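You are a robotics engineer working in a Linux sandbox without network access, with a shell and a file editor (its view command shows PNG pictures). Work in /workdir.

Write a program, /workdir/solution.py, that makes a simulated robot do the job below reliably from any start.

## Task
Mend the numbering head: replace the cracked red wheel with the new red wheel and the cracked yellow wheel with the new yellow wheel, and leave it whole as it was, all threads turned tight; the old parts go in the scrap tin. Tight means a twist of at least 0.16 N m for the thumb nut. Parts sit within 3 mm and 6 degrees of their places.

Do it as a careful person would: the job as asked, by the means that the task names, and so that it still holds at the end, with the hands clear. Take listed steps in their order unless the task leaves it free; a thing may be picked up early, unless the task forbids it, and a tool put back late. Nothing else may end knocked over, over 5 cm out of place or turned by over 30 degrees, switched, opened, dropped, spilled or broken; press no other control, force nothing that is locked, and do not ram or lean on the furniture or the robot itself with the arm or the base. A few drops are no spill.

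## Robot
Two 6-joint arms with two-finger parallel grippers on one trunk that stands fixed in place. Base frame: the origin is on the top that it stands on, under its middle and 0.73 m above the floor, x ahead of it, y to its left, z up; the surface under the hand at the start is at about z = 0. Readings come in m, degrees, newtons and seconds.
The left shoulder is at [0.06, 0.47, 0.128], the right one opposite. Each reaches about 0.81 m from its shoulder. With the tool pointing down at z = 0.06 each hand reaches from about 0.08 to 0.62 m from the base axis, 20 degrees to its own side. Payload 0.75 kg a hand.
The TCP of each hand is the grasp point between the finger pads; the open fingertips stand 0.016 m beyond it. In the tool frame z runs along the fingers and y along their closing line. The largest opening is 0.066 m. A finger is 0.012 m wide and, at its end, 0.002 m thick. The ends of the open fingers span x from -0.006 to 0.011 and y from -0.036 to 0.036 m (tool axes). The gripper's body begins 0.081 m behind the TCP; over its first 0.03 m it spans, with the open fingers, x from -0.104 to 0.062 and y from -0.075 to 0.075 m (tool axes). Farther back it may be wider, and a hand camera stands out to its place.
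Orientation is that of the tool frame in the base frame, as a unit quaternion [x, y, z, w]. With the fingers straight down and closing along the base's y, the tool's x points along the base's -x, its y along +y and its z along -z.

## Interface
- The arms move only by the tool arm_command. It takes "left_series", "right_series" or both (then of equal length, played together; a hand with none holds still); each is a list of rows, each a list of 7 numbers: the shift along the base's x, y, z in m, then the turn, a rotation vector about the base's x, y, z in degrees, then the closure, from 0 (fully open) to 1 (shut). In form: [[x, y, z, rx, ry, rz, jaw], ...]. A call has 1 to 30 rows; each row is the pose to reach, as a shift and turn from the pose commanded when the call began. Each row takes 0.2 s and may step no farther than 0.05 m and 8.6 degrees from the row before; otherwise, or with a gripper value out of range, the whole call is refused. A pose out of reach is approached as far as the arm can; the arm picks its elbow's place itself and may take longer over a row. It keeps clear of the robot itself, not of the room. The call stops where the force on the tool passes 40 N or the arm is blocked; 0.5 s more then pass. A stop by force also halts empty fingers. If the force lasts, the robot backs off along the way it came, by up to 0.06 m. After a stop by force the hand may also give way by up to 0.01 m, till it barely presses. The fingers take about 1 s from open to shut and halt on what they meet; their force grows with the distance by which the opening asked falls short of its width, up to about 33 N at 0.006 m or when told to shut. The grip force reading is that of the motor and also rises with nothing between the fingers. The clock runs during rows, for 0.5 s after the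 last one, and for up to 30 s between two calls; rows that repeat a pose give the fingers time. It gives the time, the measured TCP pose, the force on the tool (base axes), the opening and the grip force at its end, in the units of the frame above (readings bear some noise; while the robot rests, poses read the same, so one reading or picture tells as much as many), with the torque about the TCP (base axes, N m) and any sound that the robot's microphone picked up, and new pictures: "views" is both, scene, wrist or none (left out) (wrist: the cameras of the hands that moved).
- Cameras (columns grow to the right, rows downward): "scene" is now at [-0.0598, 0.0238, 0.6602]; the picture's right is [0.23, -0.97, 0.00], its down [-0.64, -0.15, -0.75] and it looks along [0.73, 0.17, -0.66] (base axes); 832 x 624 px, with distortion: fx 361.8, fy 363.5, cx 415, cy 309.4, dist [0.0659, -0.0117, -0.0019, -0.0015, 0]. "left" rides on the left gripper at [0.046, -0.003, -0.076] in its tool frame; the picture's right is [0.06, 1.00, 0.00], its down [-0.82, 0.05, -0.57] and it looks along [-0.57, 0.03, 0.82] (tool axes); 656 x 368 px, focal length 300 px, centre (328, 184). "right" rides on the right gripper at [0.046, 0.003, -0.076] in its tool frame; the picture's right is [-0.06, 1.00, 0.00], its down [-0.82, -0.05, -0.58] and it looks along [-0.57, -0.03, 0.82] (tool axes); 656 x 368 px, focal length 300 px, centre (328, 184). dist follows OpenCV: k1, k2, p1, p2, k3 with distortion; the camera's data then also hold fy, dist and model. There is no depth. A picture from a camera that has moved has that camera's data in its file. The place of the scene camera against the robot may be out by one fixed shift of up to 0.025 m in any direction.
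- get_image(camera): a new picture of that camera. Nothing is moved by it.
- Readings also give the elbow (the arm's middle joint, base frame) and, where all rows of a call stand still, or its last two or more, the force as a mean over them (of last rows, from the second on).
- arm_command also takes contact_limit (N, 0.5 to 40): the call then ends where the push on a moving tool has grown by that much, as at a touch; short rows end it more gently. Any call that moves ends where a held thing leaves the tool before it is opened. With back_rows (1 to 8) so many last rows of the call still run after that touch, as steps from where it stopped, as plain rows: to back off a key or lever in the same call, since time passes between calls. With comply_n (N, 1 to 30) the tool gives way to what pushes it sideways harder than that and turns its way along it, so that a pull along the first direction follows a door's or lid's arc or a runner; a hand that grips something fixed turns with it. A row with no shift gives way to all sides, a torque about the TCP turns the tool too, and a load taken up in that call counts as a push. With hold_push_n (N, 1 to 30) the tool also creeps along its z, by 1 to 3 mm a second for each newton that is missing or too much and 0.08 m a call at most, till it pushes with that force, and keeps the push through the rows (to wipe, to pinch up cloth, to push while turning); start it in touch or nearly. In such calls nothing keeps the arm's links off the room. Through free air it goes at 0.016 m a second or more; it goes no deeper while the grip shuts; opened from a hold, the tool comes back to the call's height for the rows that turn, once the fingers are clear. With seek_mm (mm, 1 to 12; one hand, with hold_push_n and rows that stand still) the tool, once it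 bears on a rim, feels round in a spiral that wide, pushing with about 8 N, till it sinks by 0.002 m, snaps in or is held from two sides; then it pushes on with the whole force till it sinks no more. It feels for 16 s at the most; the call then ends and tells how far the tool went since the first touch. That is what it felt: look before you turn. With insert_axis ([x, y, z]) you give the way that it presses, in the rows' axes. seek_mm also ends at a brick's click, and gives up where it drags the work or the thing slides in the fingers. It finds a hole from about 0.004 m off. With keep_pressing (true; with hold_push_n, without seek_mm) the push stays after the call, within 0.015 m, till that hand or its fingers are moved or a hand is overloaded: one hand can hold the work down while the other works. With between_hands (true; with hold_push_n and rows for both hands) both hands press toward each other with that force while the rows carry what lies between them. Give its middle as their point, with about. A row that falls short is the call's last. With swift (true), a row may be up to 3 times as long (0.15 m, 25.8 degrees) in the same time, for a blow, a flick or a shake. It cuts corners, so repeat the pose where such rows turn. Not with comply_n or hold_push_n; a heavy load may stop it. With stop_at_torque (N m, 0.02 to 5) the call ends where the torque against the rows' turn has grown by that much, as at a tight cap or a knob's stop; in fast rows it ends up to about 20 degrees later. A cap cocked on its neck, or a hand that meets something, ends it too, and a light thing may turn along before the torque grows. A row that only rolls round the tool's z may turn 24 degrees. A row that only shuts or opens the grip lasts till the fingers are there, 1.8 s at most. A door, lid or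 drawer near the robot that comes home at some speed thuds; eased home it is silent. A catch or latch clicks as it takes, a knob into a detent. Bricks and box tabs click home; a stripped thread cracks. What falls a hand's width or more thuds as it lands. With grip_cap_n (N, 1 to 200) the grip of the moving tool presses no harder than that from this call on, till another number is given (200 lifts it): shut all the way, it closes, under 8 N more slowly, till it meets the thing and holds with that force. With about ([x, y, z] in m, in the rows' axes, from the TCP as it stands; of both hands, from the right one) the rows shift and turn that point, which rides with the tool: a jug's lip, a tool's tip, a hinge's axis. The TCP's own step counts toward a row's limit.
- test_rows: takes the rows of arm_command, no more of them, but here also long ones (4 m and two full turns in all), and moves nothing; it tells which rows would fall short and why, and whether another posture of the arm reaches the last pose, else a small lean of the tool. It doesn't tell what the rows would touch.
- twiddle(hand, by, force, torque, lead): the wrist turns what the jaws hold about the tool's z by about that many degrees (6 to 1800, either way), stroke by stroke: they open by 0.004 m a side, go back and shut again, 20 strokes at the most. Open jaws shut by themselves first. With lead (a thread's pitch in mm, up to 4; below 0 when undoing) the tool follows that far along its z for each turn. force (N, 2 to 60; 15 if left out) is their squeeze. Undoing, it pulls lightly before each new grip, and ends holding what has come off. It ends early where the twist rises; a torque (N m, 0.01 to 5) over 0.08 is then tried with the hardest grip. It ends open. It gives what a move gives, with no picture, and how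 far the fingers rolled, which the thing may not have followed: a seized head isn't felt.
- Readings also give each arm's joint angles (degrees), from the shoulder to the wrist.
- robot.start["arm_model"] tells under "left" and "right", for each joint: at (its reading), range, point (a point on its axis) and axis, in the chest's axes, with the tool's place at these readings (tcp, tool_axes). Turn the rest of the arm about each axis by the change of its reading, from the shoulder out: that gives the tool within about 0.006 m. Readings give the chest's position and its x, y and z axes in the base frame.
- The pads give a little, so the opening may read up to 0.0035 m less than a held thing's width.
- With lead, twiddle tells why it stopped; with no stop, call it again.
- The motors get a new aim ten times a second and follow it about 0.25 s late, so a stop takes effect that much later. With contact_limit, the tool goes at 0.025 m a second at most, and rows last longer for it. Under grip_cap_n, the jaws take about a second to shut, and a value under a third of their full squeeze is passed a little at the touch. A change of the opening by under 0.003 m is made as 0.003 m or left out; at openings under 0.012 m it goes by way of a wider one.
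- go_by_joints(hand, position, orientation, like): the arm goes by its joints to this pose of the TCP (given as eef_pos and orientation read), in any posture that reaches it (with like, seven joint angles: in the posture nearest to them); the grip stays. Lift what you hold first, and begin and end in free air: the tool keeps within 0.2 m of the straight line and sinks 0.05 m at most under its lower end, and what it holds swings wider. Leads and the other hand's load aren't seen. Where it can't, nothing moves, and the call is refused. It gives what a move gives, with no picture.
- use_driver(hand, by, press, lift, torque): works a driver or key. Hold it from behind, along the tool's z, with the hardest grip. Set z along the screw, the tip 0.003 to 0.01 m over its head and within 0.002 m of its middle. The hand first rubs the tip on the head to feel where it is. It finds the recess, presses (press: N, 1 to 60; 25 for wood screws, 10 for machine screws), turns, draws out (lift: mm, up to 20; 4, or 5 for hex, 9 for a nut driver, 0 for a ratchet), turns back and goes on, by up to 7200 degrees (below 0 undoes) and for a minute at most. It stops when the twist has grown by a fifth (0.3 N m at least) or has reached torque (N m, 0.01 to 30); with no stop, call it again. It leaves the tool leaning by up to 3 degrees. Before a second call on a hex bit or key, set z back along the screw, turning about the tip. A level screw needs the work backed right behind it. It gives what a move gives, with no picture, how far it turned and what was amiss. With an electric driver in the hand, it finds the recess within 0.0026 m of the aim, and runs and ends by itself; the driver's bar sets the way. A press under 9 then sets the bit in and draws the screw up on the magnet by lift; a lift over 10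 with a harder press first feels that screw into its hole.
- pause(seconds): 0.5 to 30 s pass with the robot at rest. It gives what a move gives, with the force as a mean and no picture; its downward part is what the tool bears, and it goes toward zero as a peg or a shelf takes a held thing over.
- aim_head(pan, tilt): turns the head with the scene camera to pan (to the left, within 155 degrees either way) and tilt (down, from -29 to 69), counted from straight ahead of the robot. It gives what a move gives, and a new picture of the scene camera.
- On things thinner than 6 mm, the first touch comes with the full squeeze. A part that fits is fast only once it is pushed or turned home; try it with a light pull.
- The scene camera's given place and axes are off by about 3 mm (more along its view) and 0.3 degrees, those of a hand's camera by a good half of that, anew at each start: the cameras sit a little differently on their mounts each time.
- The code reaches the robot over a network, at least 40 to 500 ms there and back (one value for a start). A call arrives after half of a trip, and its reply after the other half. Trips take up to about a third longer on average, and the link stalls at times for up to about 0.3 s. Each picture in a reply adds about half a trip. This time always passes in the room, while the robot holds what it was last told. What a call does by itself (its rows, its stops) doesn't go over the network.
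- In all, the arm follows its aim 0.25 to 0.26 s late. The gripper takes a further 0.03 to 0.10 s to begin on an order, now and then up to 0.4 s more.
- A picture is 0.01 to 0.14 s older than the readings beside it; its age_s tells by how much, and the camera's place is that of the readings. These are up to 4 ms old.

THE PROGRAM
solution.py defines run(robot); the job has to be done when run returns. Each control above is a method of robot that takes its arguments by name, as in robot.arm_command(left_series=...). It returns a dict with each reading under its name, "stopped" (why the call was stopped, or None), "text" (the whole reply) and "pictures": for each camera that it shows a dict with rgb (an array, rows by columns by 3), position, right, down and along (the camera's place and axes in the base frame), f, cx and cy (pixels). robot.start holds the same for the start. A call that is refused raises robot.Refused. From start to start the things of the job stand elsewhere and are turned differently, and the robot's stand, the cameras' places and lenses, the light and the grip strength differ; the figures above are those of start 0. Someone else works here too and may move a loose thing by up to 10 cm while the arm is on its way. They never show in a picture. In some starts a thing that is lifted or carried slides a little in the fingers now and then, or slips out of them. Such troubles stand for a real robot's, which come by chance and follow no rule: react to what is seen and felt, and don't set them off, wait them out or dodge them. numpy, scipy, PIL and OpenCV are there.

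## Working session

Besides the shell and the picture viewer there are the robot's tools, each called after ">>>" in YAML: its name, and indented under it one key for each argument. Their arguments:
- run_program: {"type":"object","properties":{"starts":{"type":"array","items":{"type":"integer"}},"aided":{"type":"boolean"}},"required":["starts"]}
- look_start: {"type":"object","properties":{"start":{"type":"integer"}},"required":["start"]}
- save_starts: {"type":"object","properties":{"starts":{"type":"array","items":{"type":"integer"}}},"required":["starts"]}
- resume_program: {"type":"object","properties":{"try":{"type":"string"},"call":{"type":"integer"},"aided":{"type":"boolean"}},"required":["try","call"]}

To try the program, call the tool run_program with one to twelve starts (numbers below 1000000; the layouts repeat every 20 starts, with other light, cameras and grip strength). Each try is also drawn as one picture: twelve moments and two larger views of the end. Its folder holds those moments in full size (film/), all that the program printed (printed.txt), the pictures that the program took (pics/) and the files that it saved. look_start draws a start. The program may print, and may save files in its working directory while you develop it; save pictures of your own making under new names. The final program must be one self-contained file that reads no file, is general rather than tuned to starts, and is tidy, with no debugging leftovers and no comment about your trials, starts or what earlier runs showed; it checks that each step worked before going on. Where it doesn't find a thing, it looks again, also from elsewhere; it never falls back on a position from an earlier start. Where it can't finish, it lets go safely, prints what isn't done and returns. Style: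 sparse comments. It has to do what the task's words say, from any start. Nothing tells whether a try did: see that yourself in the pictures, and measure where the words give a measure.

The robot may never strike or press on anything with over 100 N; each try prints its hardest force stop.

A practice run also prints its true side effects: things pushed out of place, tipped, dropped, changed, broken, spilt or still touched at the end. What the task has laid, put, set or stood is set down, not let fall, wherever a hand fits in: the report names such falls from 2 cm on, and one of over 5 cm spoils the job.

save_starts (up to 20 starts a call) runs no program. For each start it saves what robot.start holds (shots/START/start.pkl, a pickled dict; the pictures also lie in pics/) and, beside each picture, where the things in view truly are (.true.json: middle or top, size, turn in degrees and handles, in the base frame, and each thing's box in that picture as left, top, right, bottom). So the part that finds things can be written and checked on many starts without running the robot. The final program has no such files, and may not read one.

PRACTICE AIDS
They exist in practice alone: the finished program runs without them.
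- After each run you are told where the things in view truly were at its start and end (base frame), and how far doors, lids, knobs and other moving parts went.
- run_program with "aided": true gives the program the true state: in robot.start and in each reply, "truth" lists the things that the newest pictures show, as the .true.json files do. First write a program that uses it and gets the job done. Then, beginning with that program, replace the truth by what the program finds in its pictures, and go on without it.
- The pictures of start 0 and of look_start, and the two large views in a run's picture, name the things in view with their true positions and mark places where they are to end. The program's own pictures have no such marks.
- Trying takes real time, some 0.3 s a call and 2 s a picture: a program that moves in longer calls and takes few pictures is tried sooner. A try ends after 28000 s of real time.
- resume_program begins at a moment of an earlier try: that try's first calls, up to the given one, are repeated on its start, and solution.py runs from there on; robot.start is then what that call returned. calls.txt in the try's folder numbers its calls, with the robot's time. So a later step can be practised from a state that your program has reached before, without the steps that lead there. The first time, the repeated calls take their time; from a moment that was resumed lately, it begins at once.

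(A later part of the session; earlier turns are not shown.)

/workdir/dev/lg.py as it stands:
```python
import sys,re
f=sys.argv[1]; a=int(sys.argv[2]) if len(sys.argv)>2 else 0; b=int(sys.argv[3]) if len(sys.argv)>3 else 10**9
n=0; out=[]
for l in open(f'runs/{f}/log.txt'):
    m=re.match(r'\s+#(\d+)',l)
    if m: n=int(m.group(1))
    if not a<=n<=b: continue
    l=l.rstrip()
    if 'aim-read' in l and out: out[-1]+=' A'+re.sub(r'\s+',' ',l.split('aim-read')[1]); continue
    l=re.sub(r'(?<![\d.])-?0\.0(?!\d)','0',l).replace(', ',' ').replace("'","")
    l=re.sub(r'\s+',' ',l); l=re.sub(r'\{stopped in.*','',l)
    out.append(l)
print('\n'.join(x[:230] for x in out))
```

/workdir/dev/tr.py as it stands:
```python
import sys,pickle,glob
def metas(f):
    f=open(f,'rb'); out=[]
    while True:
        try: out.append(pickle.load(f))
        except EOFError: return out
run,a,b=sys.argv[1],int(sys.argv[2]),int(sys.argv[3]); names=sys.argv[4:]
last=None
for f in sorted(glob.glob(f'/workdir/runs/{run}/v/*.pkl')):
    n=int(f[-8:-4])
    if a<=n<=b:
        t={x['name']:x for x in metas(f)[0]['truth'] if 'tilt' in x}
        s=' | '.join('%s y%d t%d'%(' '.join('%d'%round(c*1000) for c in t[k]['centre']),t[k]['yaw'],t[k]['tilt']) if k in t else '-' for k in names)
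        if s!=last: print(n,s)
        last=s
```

```bash
cd /workdir && python dev/lg.py 015_start6 452 472 | cut -c1-190 | grep -v "^ head\|see .* thumb\|taken"; echo;  python dev/lg.py 015_start6 492 516 | cut -c1-190 | grep -v "^ head\|see .* thumb\|taken" | tail -22
```

```text
 #452 565 L (1r [1.5 -1.0 12.5 -0.1 -0.5 0.5]) > p [346.1 196.6 121.5] z [-2.8 -3.2] y114.3 F [0.2 0.5 -1.4] T-0.02 w38.6/0 A [ 2.04 -2.98 11.87] [-1.24 -0.88 0.18]
 #453 566 L (1r [3.0 -3.0 7.5 -0.6 -0.8 -0.4]) > p [349.9 193.9 129.1] z [-2.2 -3.8] y114.3 F [-0.1 -0.4 -1.7] T-0.03 w38.6/0 A [ 1.2 -3.26 11.81] [-1.31 -1.02 -0.22]
 #454 567 L (2r [0 0 0 0 0 0]) > p [349.5 193.3 130.0] z [-2.1 -3.7] y114.2 F [0.8 0.1 -1.1] T0.02 w25.0/26 {grip_cap_n: 28} A [ 1.6 -2.66 10.91] [-1.41 -0.95 -0.06]
TRUTH [(thumb nut [0.354 0.195 0.111] 84.0 0)]
 #455 568 L (10r [0 0 -30.0 0 0 0]) > p [349.5 193.2 129.8] z [-2.0 -3.7] y114.2 F [-1.6 1.4 2.6] T0.02 w25.0/26 {contact_limit: 5} stopped in row 4 (left hand): the force on the tool change
 #456 572 L (14r [0 0 0 -6.4 -28.0 -314.6]) > p [349.3 192.6 128.7] z [-2.2 -3.2] y159.0 F [-3.2 2.2 4.0] T0.06 w25.0/26 {stop_at_torque: 0.12} A [0.2 0.6 1.1] [-1.91 -1.11 -0.76]
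 #457 573 L (1r [0 0 0 0 0 0]) > p [352.1 190.4 128.9] z [-1.4 -3.8] y158.7 F [0.1 -0.6 1.5] T0.03 w38.2/0 A [-2.6 2.8 0.9] [-1.28 -0.28 -0.45]
 #458 576 L (14r [0 0 0 6.4 28.0 314.3]) > p [352.7 191.4 126.4] z [-1.6 -4.3] y113.4 F [2.3 -2.5 0.4] T-0.02 w38.2/0 A [-3.2 1.8 3.4] [-0.77 -0.38 0.5 ]
 see 459 head q0.74 [349.5 193.0 11.5 0 -0.1 -87.4]
 on shaft thumb nut 100.077 -0.357 0.694
 #460 577 L (1r [-2.8 1.2 0 0.4 0.3 0.5]) > p [350.5 191.7 126.2] z [-1.7 -3.9] y114.3 F [2.2 -1.3 -0.1] T-0.02 w38.2/0 A [-3.79 2.72 3.6 ] [-0.79 -0.31 -0.01]
 #461 578 L (1r [-0.9 1.0 0 0 0.1 -0.4]) > p [349.1 192.9 126.1] z [-1.9 -3.8] y114.3 F [1.9 -0.5 0.9] T0.07 w38.2/0 A [-3.3 2.48 3.7 ] [-0.88 -0.38 -0.37]
 #462 580 L (2r [0 0 0 0 0 0]) > p [349.1 193.5 126.1] z [-2.0 -3.6] y114.2 F [2.2 -1.4 0.1] T0.03 w25.4/26 {grip_cap_n: 28} A [-3.3 1.88 3.7 ] [-1.04 -0.4 -0.21]
TRUTH [(thumb nut [0.354 0.195 0.11] 127.0 0)]
 #463 583 L (14r [0 0 0 -8.6 -25.8 -314.7]) > p [345.6 195.1 125.4] z [-2.8 -2.5] y158.9 F [-1.0 1.0 1.6] T0.08 w25.7/26 {stop_at_torque: 0.12} A [0.2 0.28 4.4 ] [-2.2 -1.28 -0.77]
 #464 584 L (1r [0 0 0 0 0 0]) > p [347.7 192.8 125.4] z [-2.1 -3.1] y158.3 F [0.9 -0.7 0.2] T0.00 w38.6/0 A [-1.9 2.58 4.4 ] [-1.59 -0.56 -0.22]
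 #465 587 L (14r [0 0 0 8.6 25.8 314.6]) > p [349.0 193.9 126.4] z [-2.0 -3.9] y113.1 F [1.3 -0.4 -1.2] T-0.02 w38.6/0 A [-3.2 1.48 3.4 ] [-0.77 -0.4 0.74]
 see 466 head q0.40 [340.5 192.4 10.8 0.4 -0.3 -86.0]
TROUBLE the head is not where it was
 #467 588 L (1r [0 0 0 0 0 0]) > p [348.9 194.0 126.4] z [-2.1 -3.8] y113.5 F [1.5 -0.7 -0.2] T-0.05 w38.6/0 A [-3.1 1.38 3.4 ] [-0.84 -0.51 0.33]
 #468 589 L (2r [0 0 58.1 0 0 0]) > p [348.2 194.4 179.1] z [-2.7 -3.5] y113.6 F [0.2 0.2 -2.0] T-0.04 w38.6/0 A [-2.4 0.98 8.76] [-1.21 -1.09 0.27]
 #469 591 L (6r [0 0 0 -3.7 -11.2 -136.9]) > p [345.5 193.0 186.2] z [-3.4 -4.0] y-22.9 F [-1.1 1.0 -0.6] T0.03 w65.5/0 A [0.3 2.38 1.66] [-0.71 -1.87 -0.61]
 #470 592 L (1r [3.9 -0.2 -9.7 0.1 -1.5 -0.8]) > p [351.8 191.5 182.1] z [-1.4 -4.5] y-24.3 F [0.7 -0.7 0.8] T0.02 w65.5/0 A [-2.08 3.72 -3.98] [-0.08 -1.33 -0.12]
 see 471 head q0.78 [345.4 194.9 11.5 0.6 0 -108.4]
 on shaft thumb nut 96.345 0.066 0.28
== grasp thumb nut left 222.589
 #472 595 L (7r [0 0 0 0.3 11.1 138.2]) > p [353.2 193.2 174.5] z [-0.5 -3.8] y113.9 F [0.3 -0.8 -0.4] T0.01 w38.6/0 A [-3.48 2.02 3.62] [-0.82 -0.4 0.26]

 #499 652 L (14r [0 0 0 9.3 30.5 313.8]) > p [345.4 194.3 120.2] z [-2.0 -4.6] y113.2 F [2.1 -1.3 -0.4] T-0.02 w38.6/0 A [-1.4 1.7 2.8] [-0.98 -0.31 0.5 ]
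 see 500 head q0.76 [341.0 194.7 11.2 0.1 0 -112.1]
 on shaft thumb nut 96.548 0.38 1.055
 #501 653 L (1r [-3.6 0.3 0 0.1 0.1 0.7]) > p [343.2 194.4 120.3] z [-2.0 -4.6] y114.3 F [1.8 -1.5 -0.7] T-0.06 w38.6/0 A [-2.84 1.94 2.7 ] [-0.93 -0.25 0.11]
 #502 654 L (1r [-1.8 0.3 0 0 0.1 -0.2]) > p [340.6 195.7 120.3] z [-2.1 -4.5] y114.3 F [1.7 -0.8 -1.0] T-0.02 w38.6/0 A [-2.01 0.9 2.7 ] [-0.95 -0.24 -0.11]
 #503 656 L (2r [0 0 0 0 0 0]) > p [340.4 195.7 120.1] z [-2.1 -4.5] y114.3 F [1.9 -1.4 0] T0.03 w25.4/26 {grip_cap_n: 28} A [-1.81 0.9 2.9 ] [-0.95 -0.24 -0.11]
TRUTH [(thumb nut [0.345 0.196 0.106] -58.0 0)]
 #504 657 L (10r [0 0 -30.0 0 0 0]) > p [340.4 195.8 120.0] z [-1.8 -4.7] y114.4 F [1.1 0 5.6] T-0.01 w25.4/26 {contact_limit: 5} stopped in row 4 (left hand): the force on the tool changed 
 #505 660 L (27r [0 0 0 -5.2 -15.1 -157.6]) > p [341.3 195.7 119.8] z [-1.7 -5.0] y85.5 F [-0.6 -0.1 0.2] T-0.17 w25.4/25 {stop_at_torque: 0.12} stopped in row 6 (left hand): the torque grew
 #506 661 L (2r [0 0 0 -0.1 -0.2 -2.0]) > p [341.3 195.7 119.7] z [-1.7 -5.1] y84.6 F [-2.6 2.9 10.1] T0.16 w25.4/26 {hold_push_n: 6} A [0. 0. 0.1] [ 0.12 -0.14 -1.02]
 #507 662 L (2r [0 0 0 -0.1 -0.2 -2.0]) > p [341.4 195.7 119.7] z [-1.6 -5.1] y82.9 F [-1.1 1.3 6.8] T0.23 w25.4/26 {hold_push_n: 6} A [-0.1 0. 0.1] [ 0.09 -0.08 -1.32]
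 #508 663 L (2r [0 0 0 -0.1 -0.2 -2.0]) > p [341.4 195.7 119.7] z [-1.6 -5.2] y81.1 F [-0.6 0.4 4.8] T0.27 w25.4/26 {hold_push_n: 6} A [-0.1 0. 0.1] [ 0.15 -0.1 -1.53]
 #509 664 L (2r [0 0 0 -0.1 -0.2 -2.0]) > p [341.5 195.7 119.7] z [-1.6 -5.2] y79.2 F [-0.9 1.7 4.1] T0.22 w25.4/26 {hold_push_n: 6} A [-0.2 0. 0.1] [ 0.2 -0.13 -1.66]
 #510 665 L (2r [0 0 0 -0.1 -0.2 -2.0]) > p [341.5 195.7 119.7] z [-1.6 -5.2] y77.1 F [-3.5 2.5 5.3] T0.30 w25.4/26 {hold_push_n: 6} A [-0.2 0. 0.1] [ 0.2 -0.05 -1.53]
 #511 666 L (2r [0 0 0 -0.1 -0.2 -2.0]) > p [341.6 195.6 119.5] z [-1.5 -5.4] y74.9 F [-2.2 2.2 10.2] T0.23 w25.4/26 {hold_push_n: 6} A [-0.3 0.1 0.3] [ 0.45 0.07 -1.34]
 #512 666 L (2r [0 0 0 -0.1 -0.2 -2.0]) > p [341.7 195.6 119.5] z [-1.5 -5.7] y73.0 F [0.6 0.1 6.4] T0.32 w25.4/26 {hold_push_n: 6} A [-0.4 0.1 0.3] [ 0.67 0.01 -1.46]
 #513 668 L (2r [0 0 0 -0.1 -0.2 -2.0]) > p [341.8 195.6 119.6] z [-1.7 -5.7] y70.9 F [-0.4 0 5.6] T0.30 w25.4/26 {hold_push_n: 6} A [-0.5 0.1 0.2] [ 0.71 -0.18 -1.38]
 #514 668 L (1r [0 0 0 0 0 0]) > p [342.0 195.9 116.9] z [-1.8 -5.3] y70.5 F [-0.4 0.3 1.6] T0.06 w38.2/0 A [-0.7 -0.2 2.9] [ 0.36 -0.26 -0.99]
 #515 670 L (2r [0 0 38.0 0 0 0]) > p [341.4 197.0 143.2] z [-3.0 -4.2] y70.0 F [-0.3 1.8 -1.2] T-0.03 w38.2/0 A [-0.1 -1.3 14.6] [-0.75 -1.43 -0.35]
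 see 516 head q0.80 [342.6 196.1 11.7 -1.3 -1.0 -113.1]
 on shaft thumb nut 96.706 0.483 0.767
TRUTH [(thumb nut [0.345 0.196 0.106] -101.0 0) (service block [0.345 0.196 0.058] -116.0 0)]
```

```bash
cd /workdir && python dev/tr.py 015_start6 430 520 "thumb nut" "service block"; python dev/lg.py 015_start6 430 505 | grep "taken\|stop_at_torque\|on shaft" | cut -c1-170;  python dev/tr.py 015_start1 415 490 "thumb nut" "service block"; python dev/lg.py 015_start1 415 490 | grep -B1 "taken\|stop_at_torque" | grep "#\|taken" | cut -c1-140
```

```text
431 264 316 14 y-99 t0 | 354 195 58 y-91 t0
437 266 183 156 y-7 t1 | 354 195 58 y-91 t0
441 354 196 132 y-8 t1 | 354 195 58 y-91 t0
451 354 195 111 y84 t0 | 354 195 58 y-91 t0
459 354 195 110 y127 t0 | 354 195 58 y-91 t0
466 351 197 109 y171 t0 | 351 197 58 y-110 t0
483 350 197 108 y-144 t0 | 350 197 58 y-111 t0
492 349 197 107 y-97 t0 | 349 197 58 y-112 t0
500 345 196 106 y-58 t0 | 345 196 58 y-116 t0
516 345 196 106 y-101 t0 | 345 196 58 y-116 t0
 taken [-0.9 0 -21.8 0.2 0 0]
 #448 559 L (14r [0 0 0 -12.6 -23.1 -300.1]) > p [349.4 192.8 126.6] z [-1.5 -4.4] y158.5 F [0.8 -0.1 10.2] T0.05 w24.6/26 {stop_at_torque: 0.12} A [-2.78 1.85 -5.71] [-0
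 on shaft thumb nut 101.31 -0.447 0.621
 taken [-0.3 0 -23.1 0.3 0 157.9]
 #456 572 L (14r [0 0 0 -6.4 -28.0 -314.6]) > p [349.3 192.6 128.7] z [-2.2 -3.2] y159.0 F [-3.2 2.2 4.0] T0.06 w25.0/26 {stop_at_torque: 0.12} A [0.2 0.6 1.1] [-1.91 -1.
 on shaft thumb nut 100.077 -0.357 0.694
 taken [-0.8 0 -20.0 0.2 0 158.4]
 #463 583 L (14r [0 0 0 -8.6 -25.8 -314.7]) > p [345.6 195.1 125.4] z [-2.8 -2.5] y158.9 F [-1.0 1.0 1.6] T0.08 w25.7/26 {stop_at_torque: 0.12} A [0.2 0.28 4.4 ] [-2.2 -1
 on shaft thumb nut 96.345 0.066 0.28
 on shaft thumb nut 99.956 0.302 1.002
 on shaft thumb nut 100.798 0.062 1.274
 taken [0.6 0 -23.2 -0.5 0 137.4]
 #480 604 L (14r [0 0 0 -11.8 -26.5 -316.0]) > p [345.7 195.3 128.3] z [-2.1 -3.9] y158.8 F [0.3 -1.0 5.8] T0.08 w25.4/26 {stop_at_torque: 0.12} A [-1.45 4.42 -2.77] [-0.
 on shaft thumb nut 98.588 0.126 0.922
 taken [-0.1 0 -17.8 -0.2 0 138.2]
 #488 622 L (27r [0 0 0 -5.0 -14.9 -157.3]) > p [345.1 194.7 122.1] z [-3.4 -4.9] y-43.3 F [0.1 -2.1 0.4] T0.07 w24.6/26 {stop_at_torque: 0.12} A [0.6 0.8 0. ] [-0.48 -1.
 #489 628 L (27r [0 0 0 -5.0 -14.9 -157.3]) > p [344.2 194.6 121.3] z [-2.7 -3.8] y158.2 F [-2.6 1.3 3.1] T0.09 w24.6/26 {stop_at_torque: 0.12} A [1.5 0.9 0.8] [-1.59 -0.
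 on shaft thumb nut 97.364 0.14 1.004
 taken [-0.8 0 -19.7 0.3 0 137.3]
 #496 642 L (27r [0 0 0 -4.7 -15.3 -157.5]) > p [342.3 193.4 123.0] z [-3.2 -5.1] y-43.0 F [-1.1 -2.3 0.2] T0.05 w25.0/26 {stop_at_torque: 0.12} A [1.7 2.6 0. ] [-0.44 -1
 #497 648 L (27r [0 0 0 -4.7 -15.3 -157.5]) > p [340.3 194.4 122.0] z [-2.8 -3.7] y158.3 F [-2.8 2.1 3.1] T0.05 w24.6/24 {stop_at_torque: 0.12} A [3.7 1.6 1. ] [-1.89 -1.
 on shaft thumb nut 96.548 0.38 1.055
 taken [-1.2 0 -17.5 0 0 134.3]
 #505 660 L (27r [0 0 0 -5.2 -15.1 -157.6]) > p [341.3 195.7 119.8] z [-1.7 -5.0] y85.5 F [-0.6 -0.1 0.2] T-0.17 w25.4/25 {stop_at_torque: 0.12} stopped in row 6 (left ha
424 340 149 113 y-53 t0 | 340 149 58 y-89 t0
432 340 149 111 y-9 t0 | 340 149 58 y-89 t0
439 331 147 111 y90 t0 | 331 147 58 y-99 t0
456 331 147 110 y136 t0 | 331 147 58 y-99 t0
464 328 146 109 y-175 t0 | 328 146 58 y-103 t0
473 328 146 107 y-136 t0 | 328 146 58 y-103 t0
487 328 146 107 y53 t0 | 328 146 58 y-103 t0
 #421 608 L (14r [0 0 0 -4.0 -1.5 -301.0]) > p [340.8 150.9 127.3] z [0.3 0.3] y153.9 F [0.6 0.8 10.2] T0.04 w25.0/24 {stop_at_torque: 0.12}
 #427 617 L (2r [0 0 0 0 0 0]) > p [340.8 151.6 128.5] z [-0.1 -0.1] y110.0 F [0.8 -0.3 -0.4] T0.02 w25.9/26 {grip_cap_n: 28} A [ 0.23 -0.99
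 taken [0.6 0 -23.2 0 0 164.8]
 #428 619 L (10r [0 0 -30.0 0 0 0]) > p [340.7 151.7 128.5] z [0.4 -0.7] y110.0 F [-0.3 0.9 4.2] T-0.02 w26.1/26 {contact_limit: 5} stopped 
 #429 622 L (14r [0 0 0 1.5 -9.7 -316.4]) > p [340.5 151.2 127.9] z [0 0.4] y154.1 F [-1.2 1.2 4.3] T0.04 w25.9/25 {stop_at_torque: 0.12} A 
 #435 631 L (2r [0 0 0 0 0 0]) > p [340.4 152.7 123.5] z [-0.1 -0.1] y109.7 F [1.4 -0.3 -0.4] T-0.01 w25.8/26 {grip_cap_n: 28} A [-2.6 -1.87
 taken [-0.5 0 -19.1 -0.1 0 164.6]
 #436 635 L (14r [0 0 0 -1.3 -6.7 -316.1]) > p [333.3 149.0 123.4] z [-1.4 1.6] y153.9 F [-3.7 -0.9 0.6] T0.04 w25.0/24 {stop_at_torque: 0.1
 #452 654 L (2r [0 0 0 0 0 0]) > p [331.9 150.4 125.1] z [-0.7 0.2] y107.8 F [0.1 0.3 2.9] T0.06 w25.9/26 {grip_cap_n: 28} A [-1.02 -0.03 -4
 taken [-0.5 0 -21.2 0.2 0 153.2]
 #453 657 L (14r [0 0 0 -8.1 -0.3 -315.3]) > p [331.5 149.4 123.7] z [-1.3 1.6] y153.2 F [-1.5 0 7.2] T0.06 w25.9/26 {stop_at_torque: 0.12} 
 #458 665 L (2r [0 0 0 0 0 0]) > p [332.0 150.3 122.6] z [-1.0 0.2] y109.1 F [1.5 -1.4 0.1] T-0.09 w25.4/25 {grip_cap_n: 28} A [-1.75 -0.57 
 taken [-0.3 0 -20.2 0.6 0 152.6]
 #459 667 L (10r [0 0 -30.0 0 0 0]) > p [331.9 150.4 122.5] z [-0.5 -0.3] y109.1 F [-1.1 0.7 4.4] T-0.08 w25.4/25 {contact_limit: 5} stopped
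 #460 674 L (27r [0 0 0 -2.7 -3.4 -158.3]) > p [329.8 148.2 122.5] z [-2.8 -0.9] y-49.3 F [0.5 -2.4 0.2] T0.04 w25.1/24 {stop_at_torque: 0.1
 #461 680 L (27r [0 0 0 -2.7 -3.4 -158.3]) > p [328.7 147.8 121.6] z [-1.1 0.7] y152.3 F [-1.2 0.4 3.4] T0.04 w25.0/24 {stop_at_torque: 0.12
 #467 688 L (2r [0 0 0 0 0 0]) > p [329.1 148.1 121.0] z [-0.8 -0.3] y108.4 F [1.0 -0.2 -0.2] T0.01 w25.3/26 {grip_cap_n: 28} A [1.97 0.23 7
 taken [0.8 0 -19.6 0.3 0 149.8]
 #468 690 L (10r [0 0 -30.0 0 0 0]) > p [329.1 147.8 120.9] z [-0.4 -0.9] y108.4 F [-0.4 -0.6 4.4] T0.01 w25.1/24 {contact_limit: 5} stopped
 #469 696 L (27r [0 0 0 -1.3 -5.6 -158.1]) > p [329.0 148.2 120.7] z [-2.7 -1.0] y-49.2 F [-1.6 0.8 -0.2] T0.07 w25.1/25 {stop_at_torque: 0.
 #470 702 L (27r [0 0 0 -1.3 -5.6 -158.1]) > p [329.5 147.8 120.0] z [-0.6 0.1] y152.5 F [-0.7 0.2 2.8] T0.05 w25.0/24 {stop_at_torque: 0.12
 #476 711 L (2r [0 0 0 0 0 0]) > p [329.1 147.3 120.3] z [-0.4 -0.3] y107.8 F [1.4 -0.7 -0.4] T0.04 w25.8/25 {grip_cap_n: 28} A [-1.93 -0.66
 taken [1.4 0 -19.9 -0.1 0 151.6]
 #477 712 L (10r [0 0 -30.0 0 0 0]) > p [329.2 146.9 120.1] z [0.3 -0.9] y107.9 F [-0.1 0.9 5.1] T0.00 w25.4/24 {contact_limit: 5} stopped i
 #478 719 L (27r [0 0 0 -0.2 -4.9 -158.0]) > p [328.2 148.9 119.6] z [-2.0 -0.9] y-47.3 F [-1.8 -0.2 0.9] T-0.08 w25.3/24 {stop_at_torque: 0
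```

```bash
cd /workdir && ls && wc -l src/*.py && cat src/a_geom.py src/c_hand.py
```

```text
dev
pics
runs
shots
solution.py
src
start0
  147 src/a_geom.py
  155 src/b_vision.py
  183 src/c_hand.py
  231 src/d_bench.py
  652 src/e_job.py
   62 src/z_log.py
 1430 total
"""Mends the numbering head: strips it, scraps the cracked wheels and builds it up with the new ones."""
import math
from functools import cached_property

import cv2
import numpy as np
from scipy.optimize import least_squares
from scipy.spatial import ConvexHull
from scipy.spatial.transform import Rotation

MM = 0.001
DOWN = np.diag([-1.0, 1.0, -1.0])


class Trouble(Exception):
    """A step did not work out; the job puts things straight and tries it again."""


# Poses are 4 x 4 matrices, angles are in degrees.

def rot(v):
    return Rotation.from_rotvec(v, degrees=True).as_matrix()


def rotvec(R):
    return Rotation.from_matrix(R[:3, :3]).as_rotvec(degrees=True)


def pose(p=(0, 0, 0), R=None):
    T = np.eye(4)
    T[:3, 3] = p
    if R is not None:
        T[:3, :3] = R[:3, :3]
    return T


def inv(T):
    return pose(-T[:3, :3].T @ T[:3, 3], T[:3, :3].T)


def apply(T, X):
    return np.asarray(X, float) @ T[:3, :3].T + T[:3, 3]


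def yawed(a, p=(0, 0, 0)):
    return pose(p, rot([0, 0, a]))


def down(yaw, p=(0, 0, 0)):
    return yawed(yaw, p) @ pose(R=DOWN)


def up(d):
    return pose([0, 0, d])


def wrap(a, period=360):
    return (a + period / 2) % period - period / 2


def heading(T):
    return math.degrees(math.atan2(T[1, 0] - T[0, 1], T[0, 0] + T[1, 1]))


def lean(T):
    return math.degrees(math.acos(min(1.0, abs(T[2, 2]))))


def levelled(T, pivot=(0, 0, 0)):
    return yawed(heading(T), apply(T, pivot)) @ pose(-np.asarray(pivot))


def apart(A, B):
    return float(np.linalg.norm(A[:2, 3] - B[:2, 3]))


def circle(r, z, n=24, x=0.0, phase=0.0):
    a = np.radians(phase + np.arange(n) * 360 / n)
    return np.c_[x + r * np.cos(a), r * np.sin(a), np.full(n, z)]


class Solid:
    """A convex body, given by its corners in mm."""

    def __init__(self, points):
        self.points = P = np.asarray(points, float) * MM
        hull = ConvexHull(P)
        self.planes = np.unique(hull.equations.round(9), axis=0)
        rows = []
        for i, tri in enumerate(hull.simplices):
            for k, j in enumerate(hull.neighbors[i]):
                n1, n2 = hull.equations[i, :3], hull.equations[j, :3]
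                if j > i and n1 @ n2 < 0.9999:
                    a, b = np.delete(tri, k)
                    rows.append([P[a], P[b], n1, n2])
        self.a, self.b, self.n1, self.n2 = np.array(rows).transpose(1, 0, 2)
        self.sharp = (self.n1 * self.n2).sum(1) < math.cos(math.radians(50))

    def edges(self, eye):
        f1 = (self.n1 * (eye - self.a)).sum(1) > 0
        f2 = (self.n2 * (eye - self.a)).sum(1) > 0
        seen = (f1 != f2) | (f1 & self.sharp)
        return self.a[seen], self.b[seen]

    def hides(self, X, eye):
        n, d = self.planes[:, :3], self.planes[:, 3] + 0.05 * MM
        u, v = X @ n.T + d, (eye - X) @ n.T
        t = -u / np.where(np.abs(v) < 1e-12, 1e-12, v)
        return np.where(v < 0, t, 0).max(1).clip(0) < np.where(v >= 0, t, 1).min(1)


def lathe(profile, n=24, x=0.0, phase=0.0):
    return Solid(np.vstack([circle(r, z, n, x, phase) for r, z in profile]))


def disc(r, z, x=0.0):
    return Solid(np.vstack([circle(r, z, 20, x), [[x, 0, z - 0.05]]]))


def box(x0, x1, y, z0, z1, r=0.0):
    bevel = r * np.array([(1, 0, 0), (0, 1, 0), (0, 0, 1), (.71, .71, 0), (.71, 0, .71), (0, .71, .71)])
    corner = np.array([x1 - x0, 2 * y, z1 - z0]) / 2 - r + bevel
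    points = np.vstack([corner * [i, j, k] for i in (-1, 1) for j in (-1, 1) for k in (-1, 1)])
    return Solid(np.unique(points, axis=0) + [(x0 + x1) / 2, 0, (z0 + z1) / 2])


# The head's design in mm, z along the shaft and x toward the guide pin. Its scale is measured.

PITCH = 14.0
SHAFT_TOP = 107.1
FRAME = [box(-58.9, 58.9, 42.3, 0, 20, 2), box(-23.6, 40.1, 23, 20, 30),
         lathe([(3.06, 30), (3.06, 97.9), (1.75, 100.2)], 12, x=31.1),
         lathe([(4, 30), (4, 105), (3, SHAFT_TOP)], 12)]


def wheel(z=0.0):
    return [lathe([(22, z), (22, z + 11.55)], 10, phase=18),
            lathe([(10.14, z + 11.55), (10.14, z + 13.6)]), disc(4.1, z + 13.7)]


def plate(z=0.0):
    return [box(-23.6, 40.1, 23, z, z + 10), disc(4.5, z + 10.1), disc(3.6, z + 10.1, 31.1)]


def nut(z=0.0):
    return [lathe([(13.44, z + 4.3), (13.44, z + 15), (13, z + 16)]),
            lathe([(8, z), (8, z + 4.3)]), disc(3.9, z + 16.1)]


FINGER = np.array([[12.8, 13.1, -8.7], [8.0, 0.55, 17.1], [-2.2, 0.3, 16.0], [-17.6, 4.5, -28.7]]) * MM
TIP = 0.016
SPAN = 0.066


def gripper(opening):
    """Points on the outside of the fingers, the body and the camera, in the tool's frame."""
    fingers = [[i * x, j * (opening / MM / 2 + y), z] for i in (-1, 0, 1) for j in (-1, 1)
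               for x, y, z in ((8, 2, 16), (11, 7, 5), (15, 13, -9), (22, 25, -40), (28, 36, -65))]
    body = [[x, y, -81] for x in np.linspace(-104, 40, 10) for y in np.linspace(-75, 75, 11) if x > -45 or abs(y) < 50]
    rest = [[62, y, -62] for y in (-12, 0, 12)] + [[x, y, -111] for x in (-40, 0, 40) for y in (-105, 105)]
    return np.array(fingers + body + rest) * MM


class Hand:
    """One arm. read is the pose it reports, aim the one it was last sent, T the reading less its known tilt.

    hold is the pose of the held part in the tool's frame, taken that pose when it was gripped."""

    def __init__(self, robot, side):
        self.robot, self.side = robot, side
        model = robot.start['arm_model'][side]
        shoulder, elbow, wrist = np.array(model['point'])[[1, 3, 5]]
        self.shoulder = shoulder + robot.start['chest position']
        self.arm = np.linalg.norm(elbow - shoulder) + np.linalg.norm(wrist - elbow) - 0.010
        self.length = np.linalg.norm(model['tcp'] - wrist)
        self.note(robot.start)
        self.aim = self.read.copy()
        self.jaw = 0.0
        self.skew = np.eye(3)
        self.mount = inv(self.read) @ View(robot.start['pictures'][side]).T
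        self.parked = self.calibrated = False
        self.part = self.hold = self.taken = None
        self.full = 0.0

    def note(self, reply):
        mine = {key[len(self.side) + 1:]: value for key, value in reply.items() if key.startswith(self.side)}
        self.read = pose(mine['eef_pos'], Rotation.from_quat(mine['orientation']).as_matrix())
        self.width, self.joints = mine['gripper_width'], list(mine['joint angles'])
        self.force = np.array(mine.get('mean force', mine['contact_force']))
        self.torque = np.array(mine['wrist_torque'])
        return reply

    def bearing(self, T):
        return math.degrees(math.atan2(T[1, 3] - self.shoulder[1], T[0, 3] - self.shoulder[0]))

    def twist(self, T):
        """The wrist's roll at a pose."""
        return wrap(heading(T[:3, :3] @ DOWN) - self.bearing(T))

    def lack(self, T):
        """How far a pose lies out of reach."""
        return np.linalg.norm(T[:3, 3] - self.length * T[:3, 2] - self.shoulder) - self.arm

    def within_reach(self, T):
        """The pose, leaned outward as little as the arm's reach allows."""
        nod = rot(rot([0, 0, self.bearing(T)]) @ [0, -0.5, 0])
        for _ in range(70):
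            if self.lack(T) > 0:
                T = pose(T[:3, 3], nod @ T[:3, :3])
        return T

    @property
    def error(self):
        Z = rot([0, 0, self.bearing(self.read)])
        return Z @ self.skew @ Z.T

    @property
    def T(self):
        return pose(self.read[:3, 3], self.error @ self.read[:3, :3])

    def level(self, upright, trust=1.0):
        """Learns the tilt of the readings from the seen axis of something that stands upright."""
        Z = rot([0, 0, self.bearing(self.read)])
        self.skew = Z.T @ rot(trust * np.degrees(np.cross(upright, [0, 0, 1]))) @ self.error @ Z

    def off(self, goal):
        goal = self.within_reach(pose(goal[:3, 3], self.error.T @ goal[:3, :3]))
        return goal[:3, 3] - self.read[:3, 3], rotvec(goal[:3, :3] @ self.read[:3, :3].T)

    def shift(self, d=(0, 0, 0), w=(0, 0, 0), step=0.03, turn=8.0, rest=0, **options):
        """Moves the aim; returns why the move was stopped, if it was."""
        d, w = np.array(d, float), np.array(w, float)
        n = math.ceil(max(np.linalg.norm(d) / step, np.linalg.norm(w) / turn, 1e-6))
        if n + rest > 30:
            return (self.shift(d / 2, w / 2, step, turn, **options)
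                    or self.shift(d / 2, w / 2, step, turn, rest, **options))
        rows = [np.r_[d * k / n, w * k / n, self.jaw].tolist() for k in [*range(1, n + 1), *[n] * rest]]
        stop = self.note(self.robot.arm_command(**{self.side + '_series': rows}, **options))['stopped']
        self.aim = pose(self.aim[:3, 3] + d, rot(w) @ self.aim[:3, :3])
        if stop:
            self.aim = pose(self.read[:3, 3], self.read if 'measured one' in stop else self.aim)
        log('       aim-read', (self.aim - self.read)[:3, 3] / MM, rotvec(self.aim[:3, :3] @ self.read[:3, :3].T))
        if self.part and (self.width < self.full - 0.008 or 'left the tool' in (stop or '')):
            raise Trouble(f'the {self.part.name} slipped from the fingers')
        if stop and ('passed its limit' in stop or 'blocked' in stop):
            raise Trouble(f'the {self.side} hand ran into something')
        return stop

    def anchor(self):
        """Sends the arm to where it reads, so that its aim is known and it can roll on the spot."""
        self.aim = self.read.copy()
        self.note(self.robot.go_by_joints(hand=self.side, position=self.aim[:3, 3].tolist(), like=self.joints,
                                          orientation=Rotation.from_matrix(self.aim[:3, :3]).as_quat().tolist()))

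    def roll(self, by, turn=23.0, **options):
        return self.shift(w=-by * self.aim[:3, 2], turn=turn, **options)

    def rise(self, z):
        for _ in range(4):
            if self.read[2, 3] < z - 0.008:
                self.shift(*self.off(up(z + 0.008 - self.read[2, 3]) @ self.T))

    def spread(self, width):
        """Sets the opening for the moves that follow."""
        self.jaw = float(np.clip(1 - width / SPAN, 0, 1))

    def open(self, width):
        self.spread(width)
        self.shift()
        if self.width < min(width, SPAN) - 0.003:
            self.shift(rest=1)

    def shut(self, force):
        self.jaw = 1.0
        self.shift(rest=1, grip_cap_n=force)

    def go(self, goal, step=0.04):
        by = self.twist(goal) - self.twist(self.T) + self.bearing(goal) - self.bearing(self.T)
        spare = 8 * max(apart(goal, self.T) / step, 4)
        if abs(by) > spare:
            self.roll(np.clip(by, -165 - self.twist(self.T), 165 - self.twist(self.T)))
        return self.shift(*self.off(goal), step=step)

    def settle(self, goal, tol=0.0012, ztol=0.002, wtol=1.5, tries=5):
        """Corrects the aim by the readings until the hand is at the goal. Rising is jerky, so too low is better."""
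        stuck = 0
        for _ in range(tries):
            d, w = self.off(goal)
            level = -ztol < d[2] < 2.2 * ztol
            if level and np.hypot(*d[:2]) < tol and np.linalg.norm(w) < wtol:
                break
            z = self.read[2, 3]
            dz = min(d[2], 0) if level else 0.95 * d[2] + 0.002 * stuck * np.sign(d[2])
            self.shift([*0.85 * d[:2], dz], 0.85 * w, step=0.025)
            stuck = not level and (self.read[2, 3] - z) / d[2] < 0.2

    def fingers(self, view, mount):
        return [view.project(apply(inv(mount), (FINGER + [0, self.width / 2, 0]) * [1, sign, 1])) for sign in (-1, 1)]

    def look(self):
        view = View(self.robot.get_image(camera=self.side)['pictures'][self.side])
        view.T = self.T @ self.mount
        for (c, a, b, d), x in zip(self.fingers(view, self.mount), (-50, 700)):
            view.cover([(x, c[1] - 5), c, a, b, d, b + 4 * (d - b), (x, 900)])
        return view

    def calibrate(self):
        """Finds the camera's true place on the hand from the outline of the fingers."""
        view = self.look()

        def marks(x):
            out = []
            for line in self.fingers(view, pose(x) @ self.mount):
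                for a, b, n in zip(line, line[1:], (25, 8, 30)):
                    t = (b - a) / np.linalg.norm(b - a)
                    out += [[*(a + (b - a) * k), -t[1], t[0]] for k in np.linspace(0.15, 0.85, n)]
            return np.array(out)

        def miss(x):
            return (((marks(x) - m)[:, :2] * m[:, 2:]).sum(1) - at[best]) * strength[best]

        shift = np.zeros(3)
        for reach in (16, 8, 4, 2):
            m = marks(shift)
            at, strength = edge_peaks(view, m[:, :2], m[:, 2:], reach)
            best = np.arange(len(m)), (strength * np.exp(-0.5 * (at / reach) ** 2)).argmax(1)
            shift = least_squares(miss, shift, loss='cauchy', f_scale=reach / 4, x_scale=MM).x
        log('mount', self.side, shift / MM, np.median(np.abs(miss(shift))))
        self.mount = pose(shift) @ self.mount
        self.calibrated = True
```

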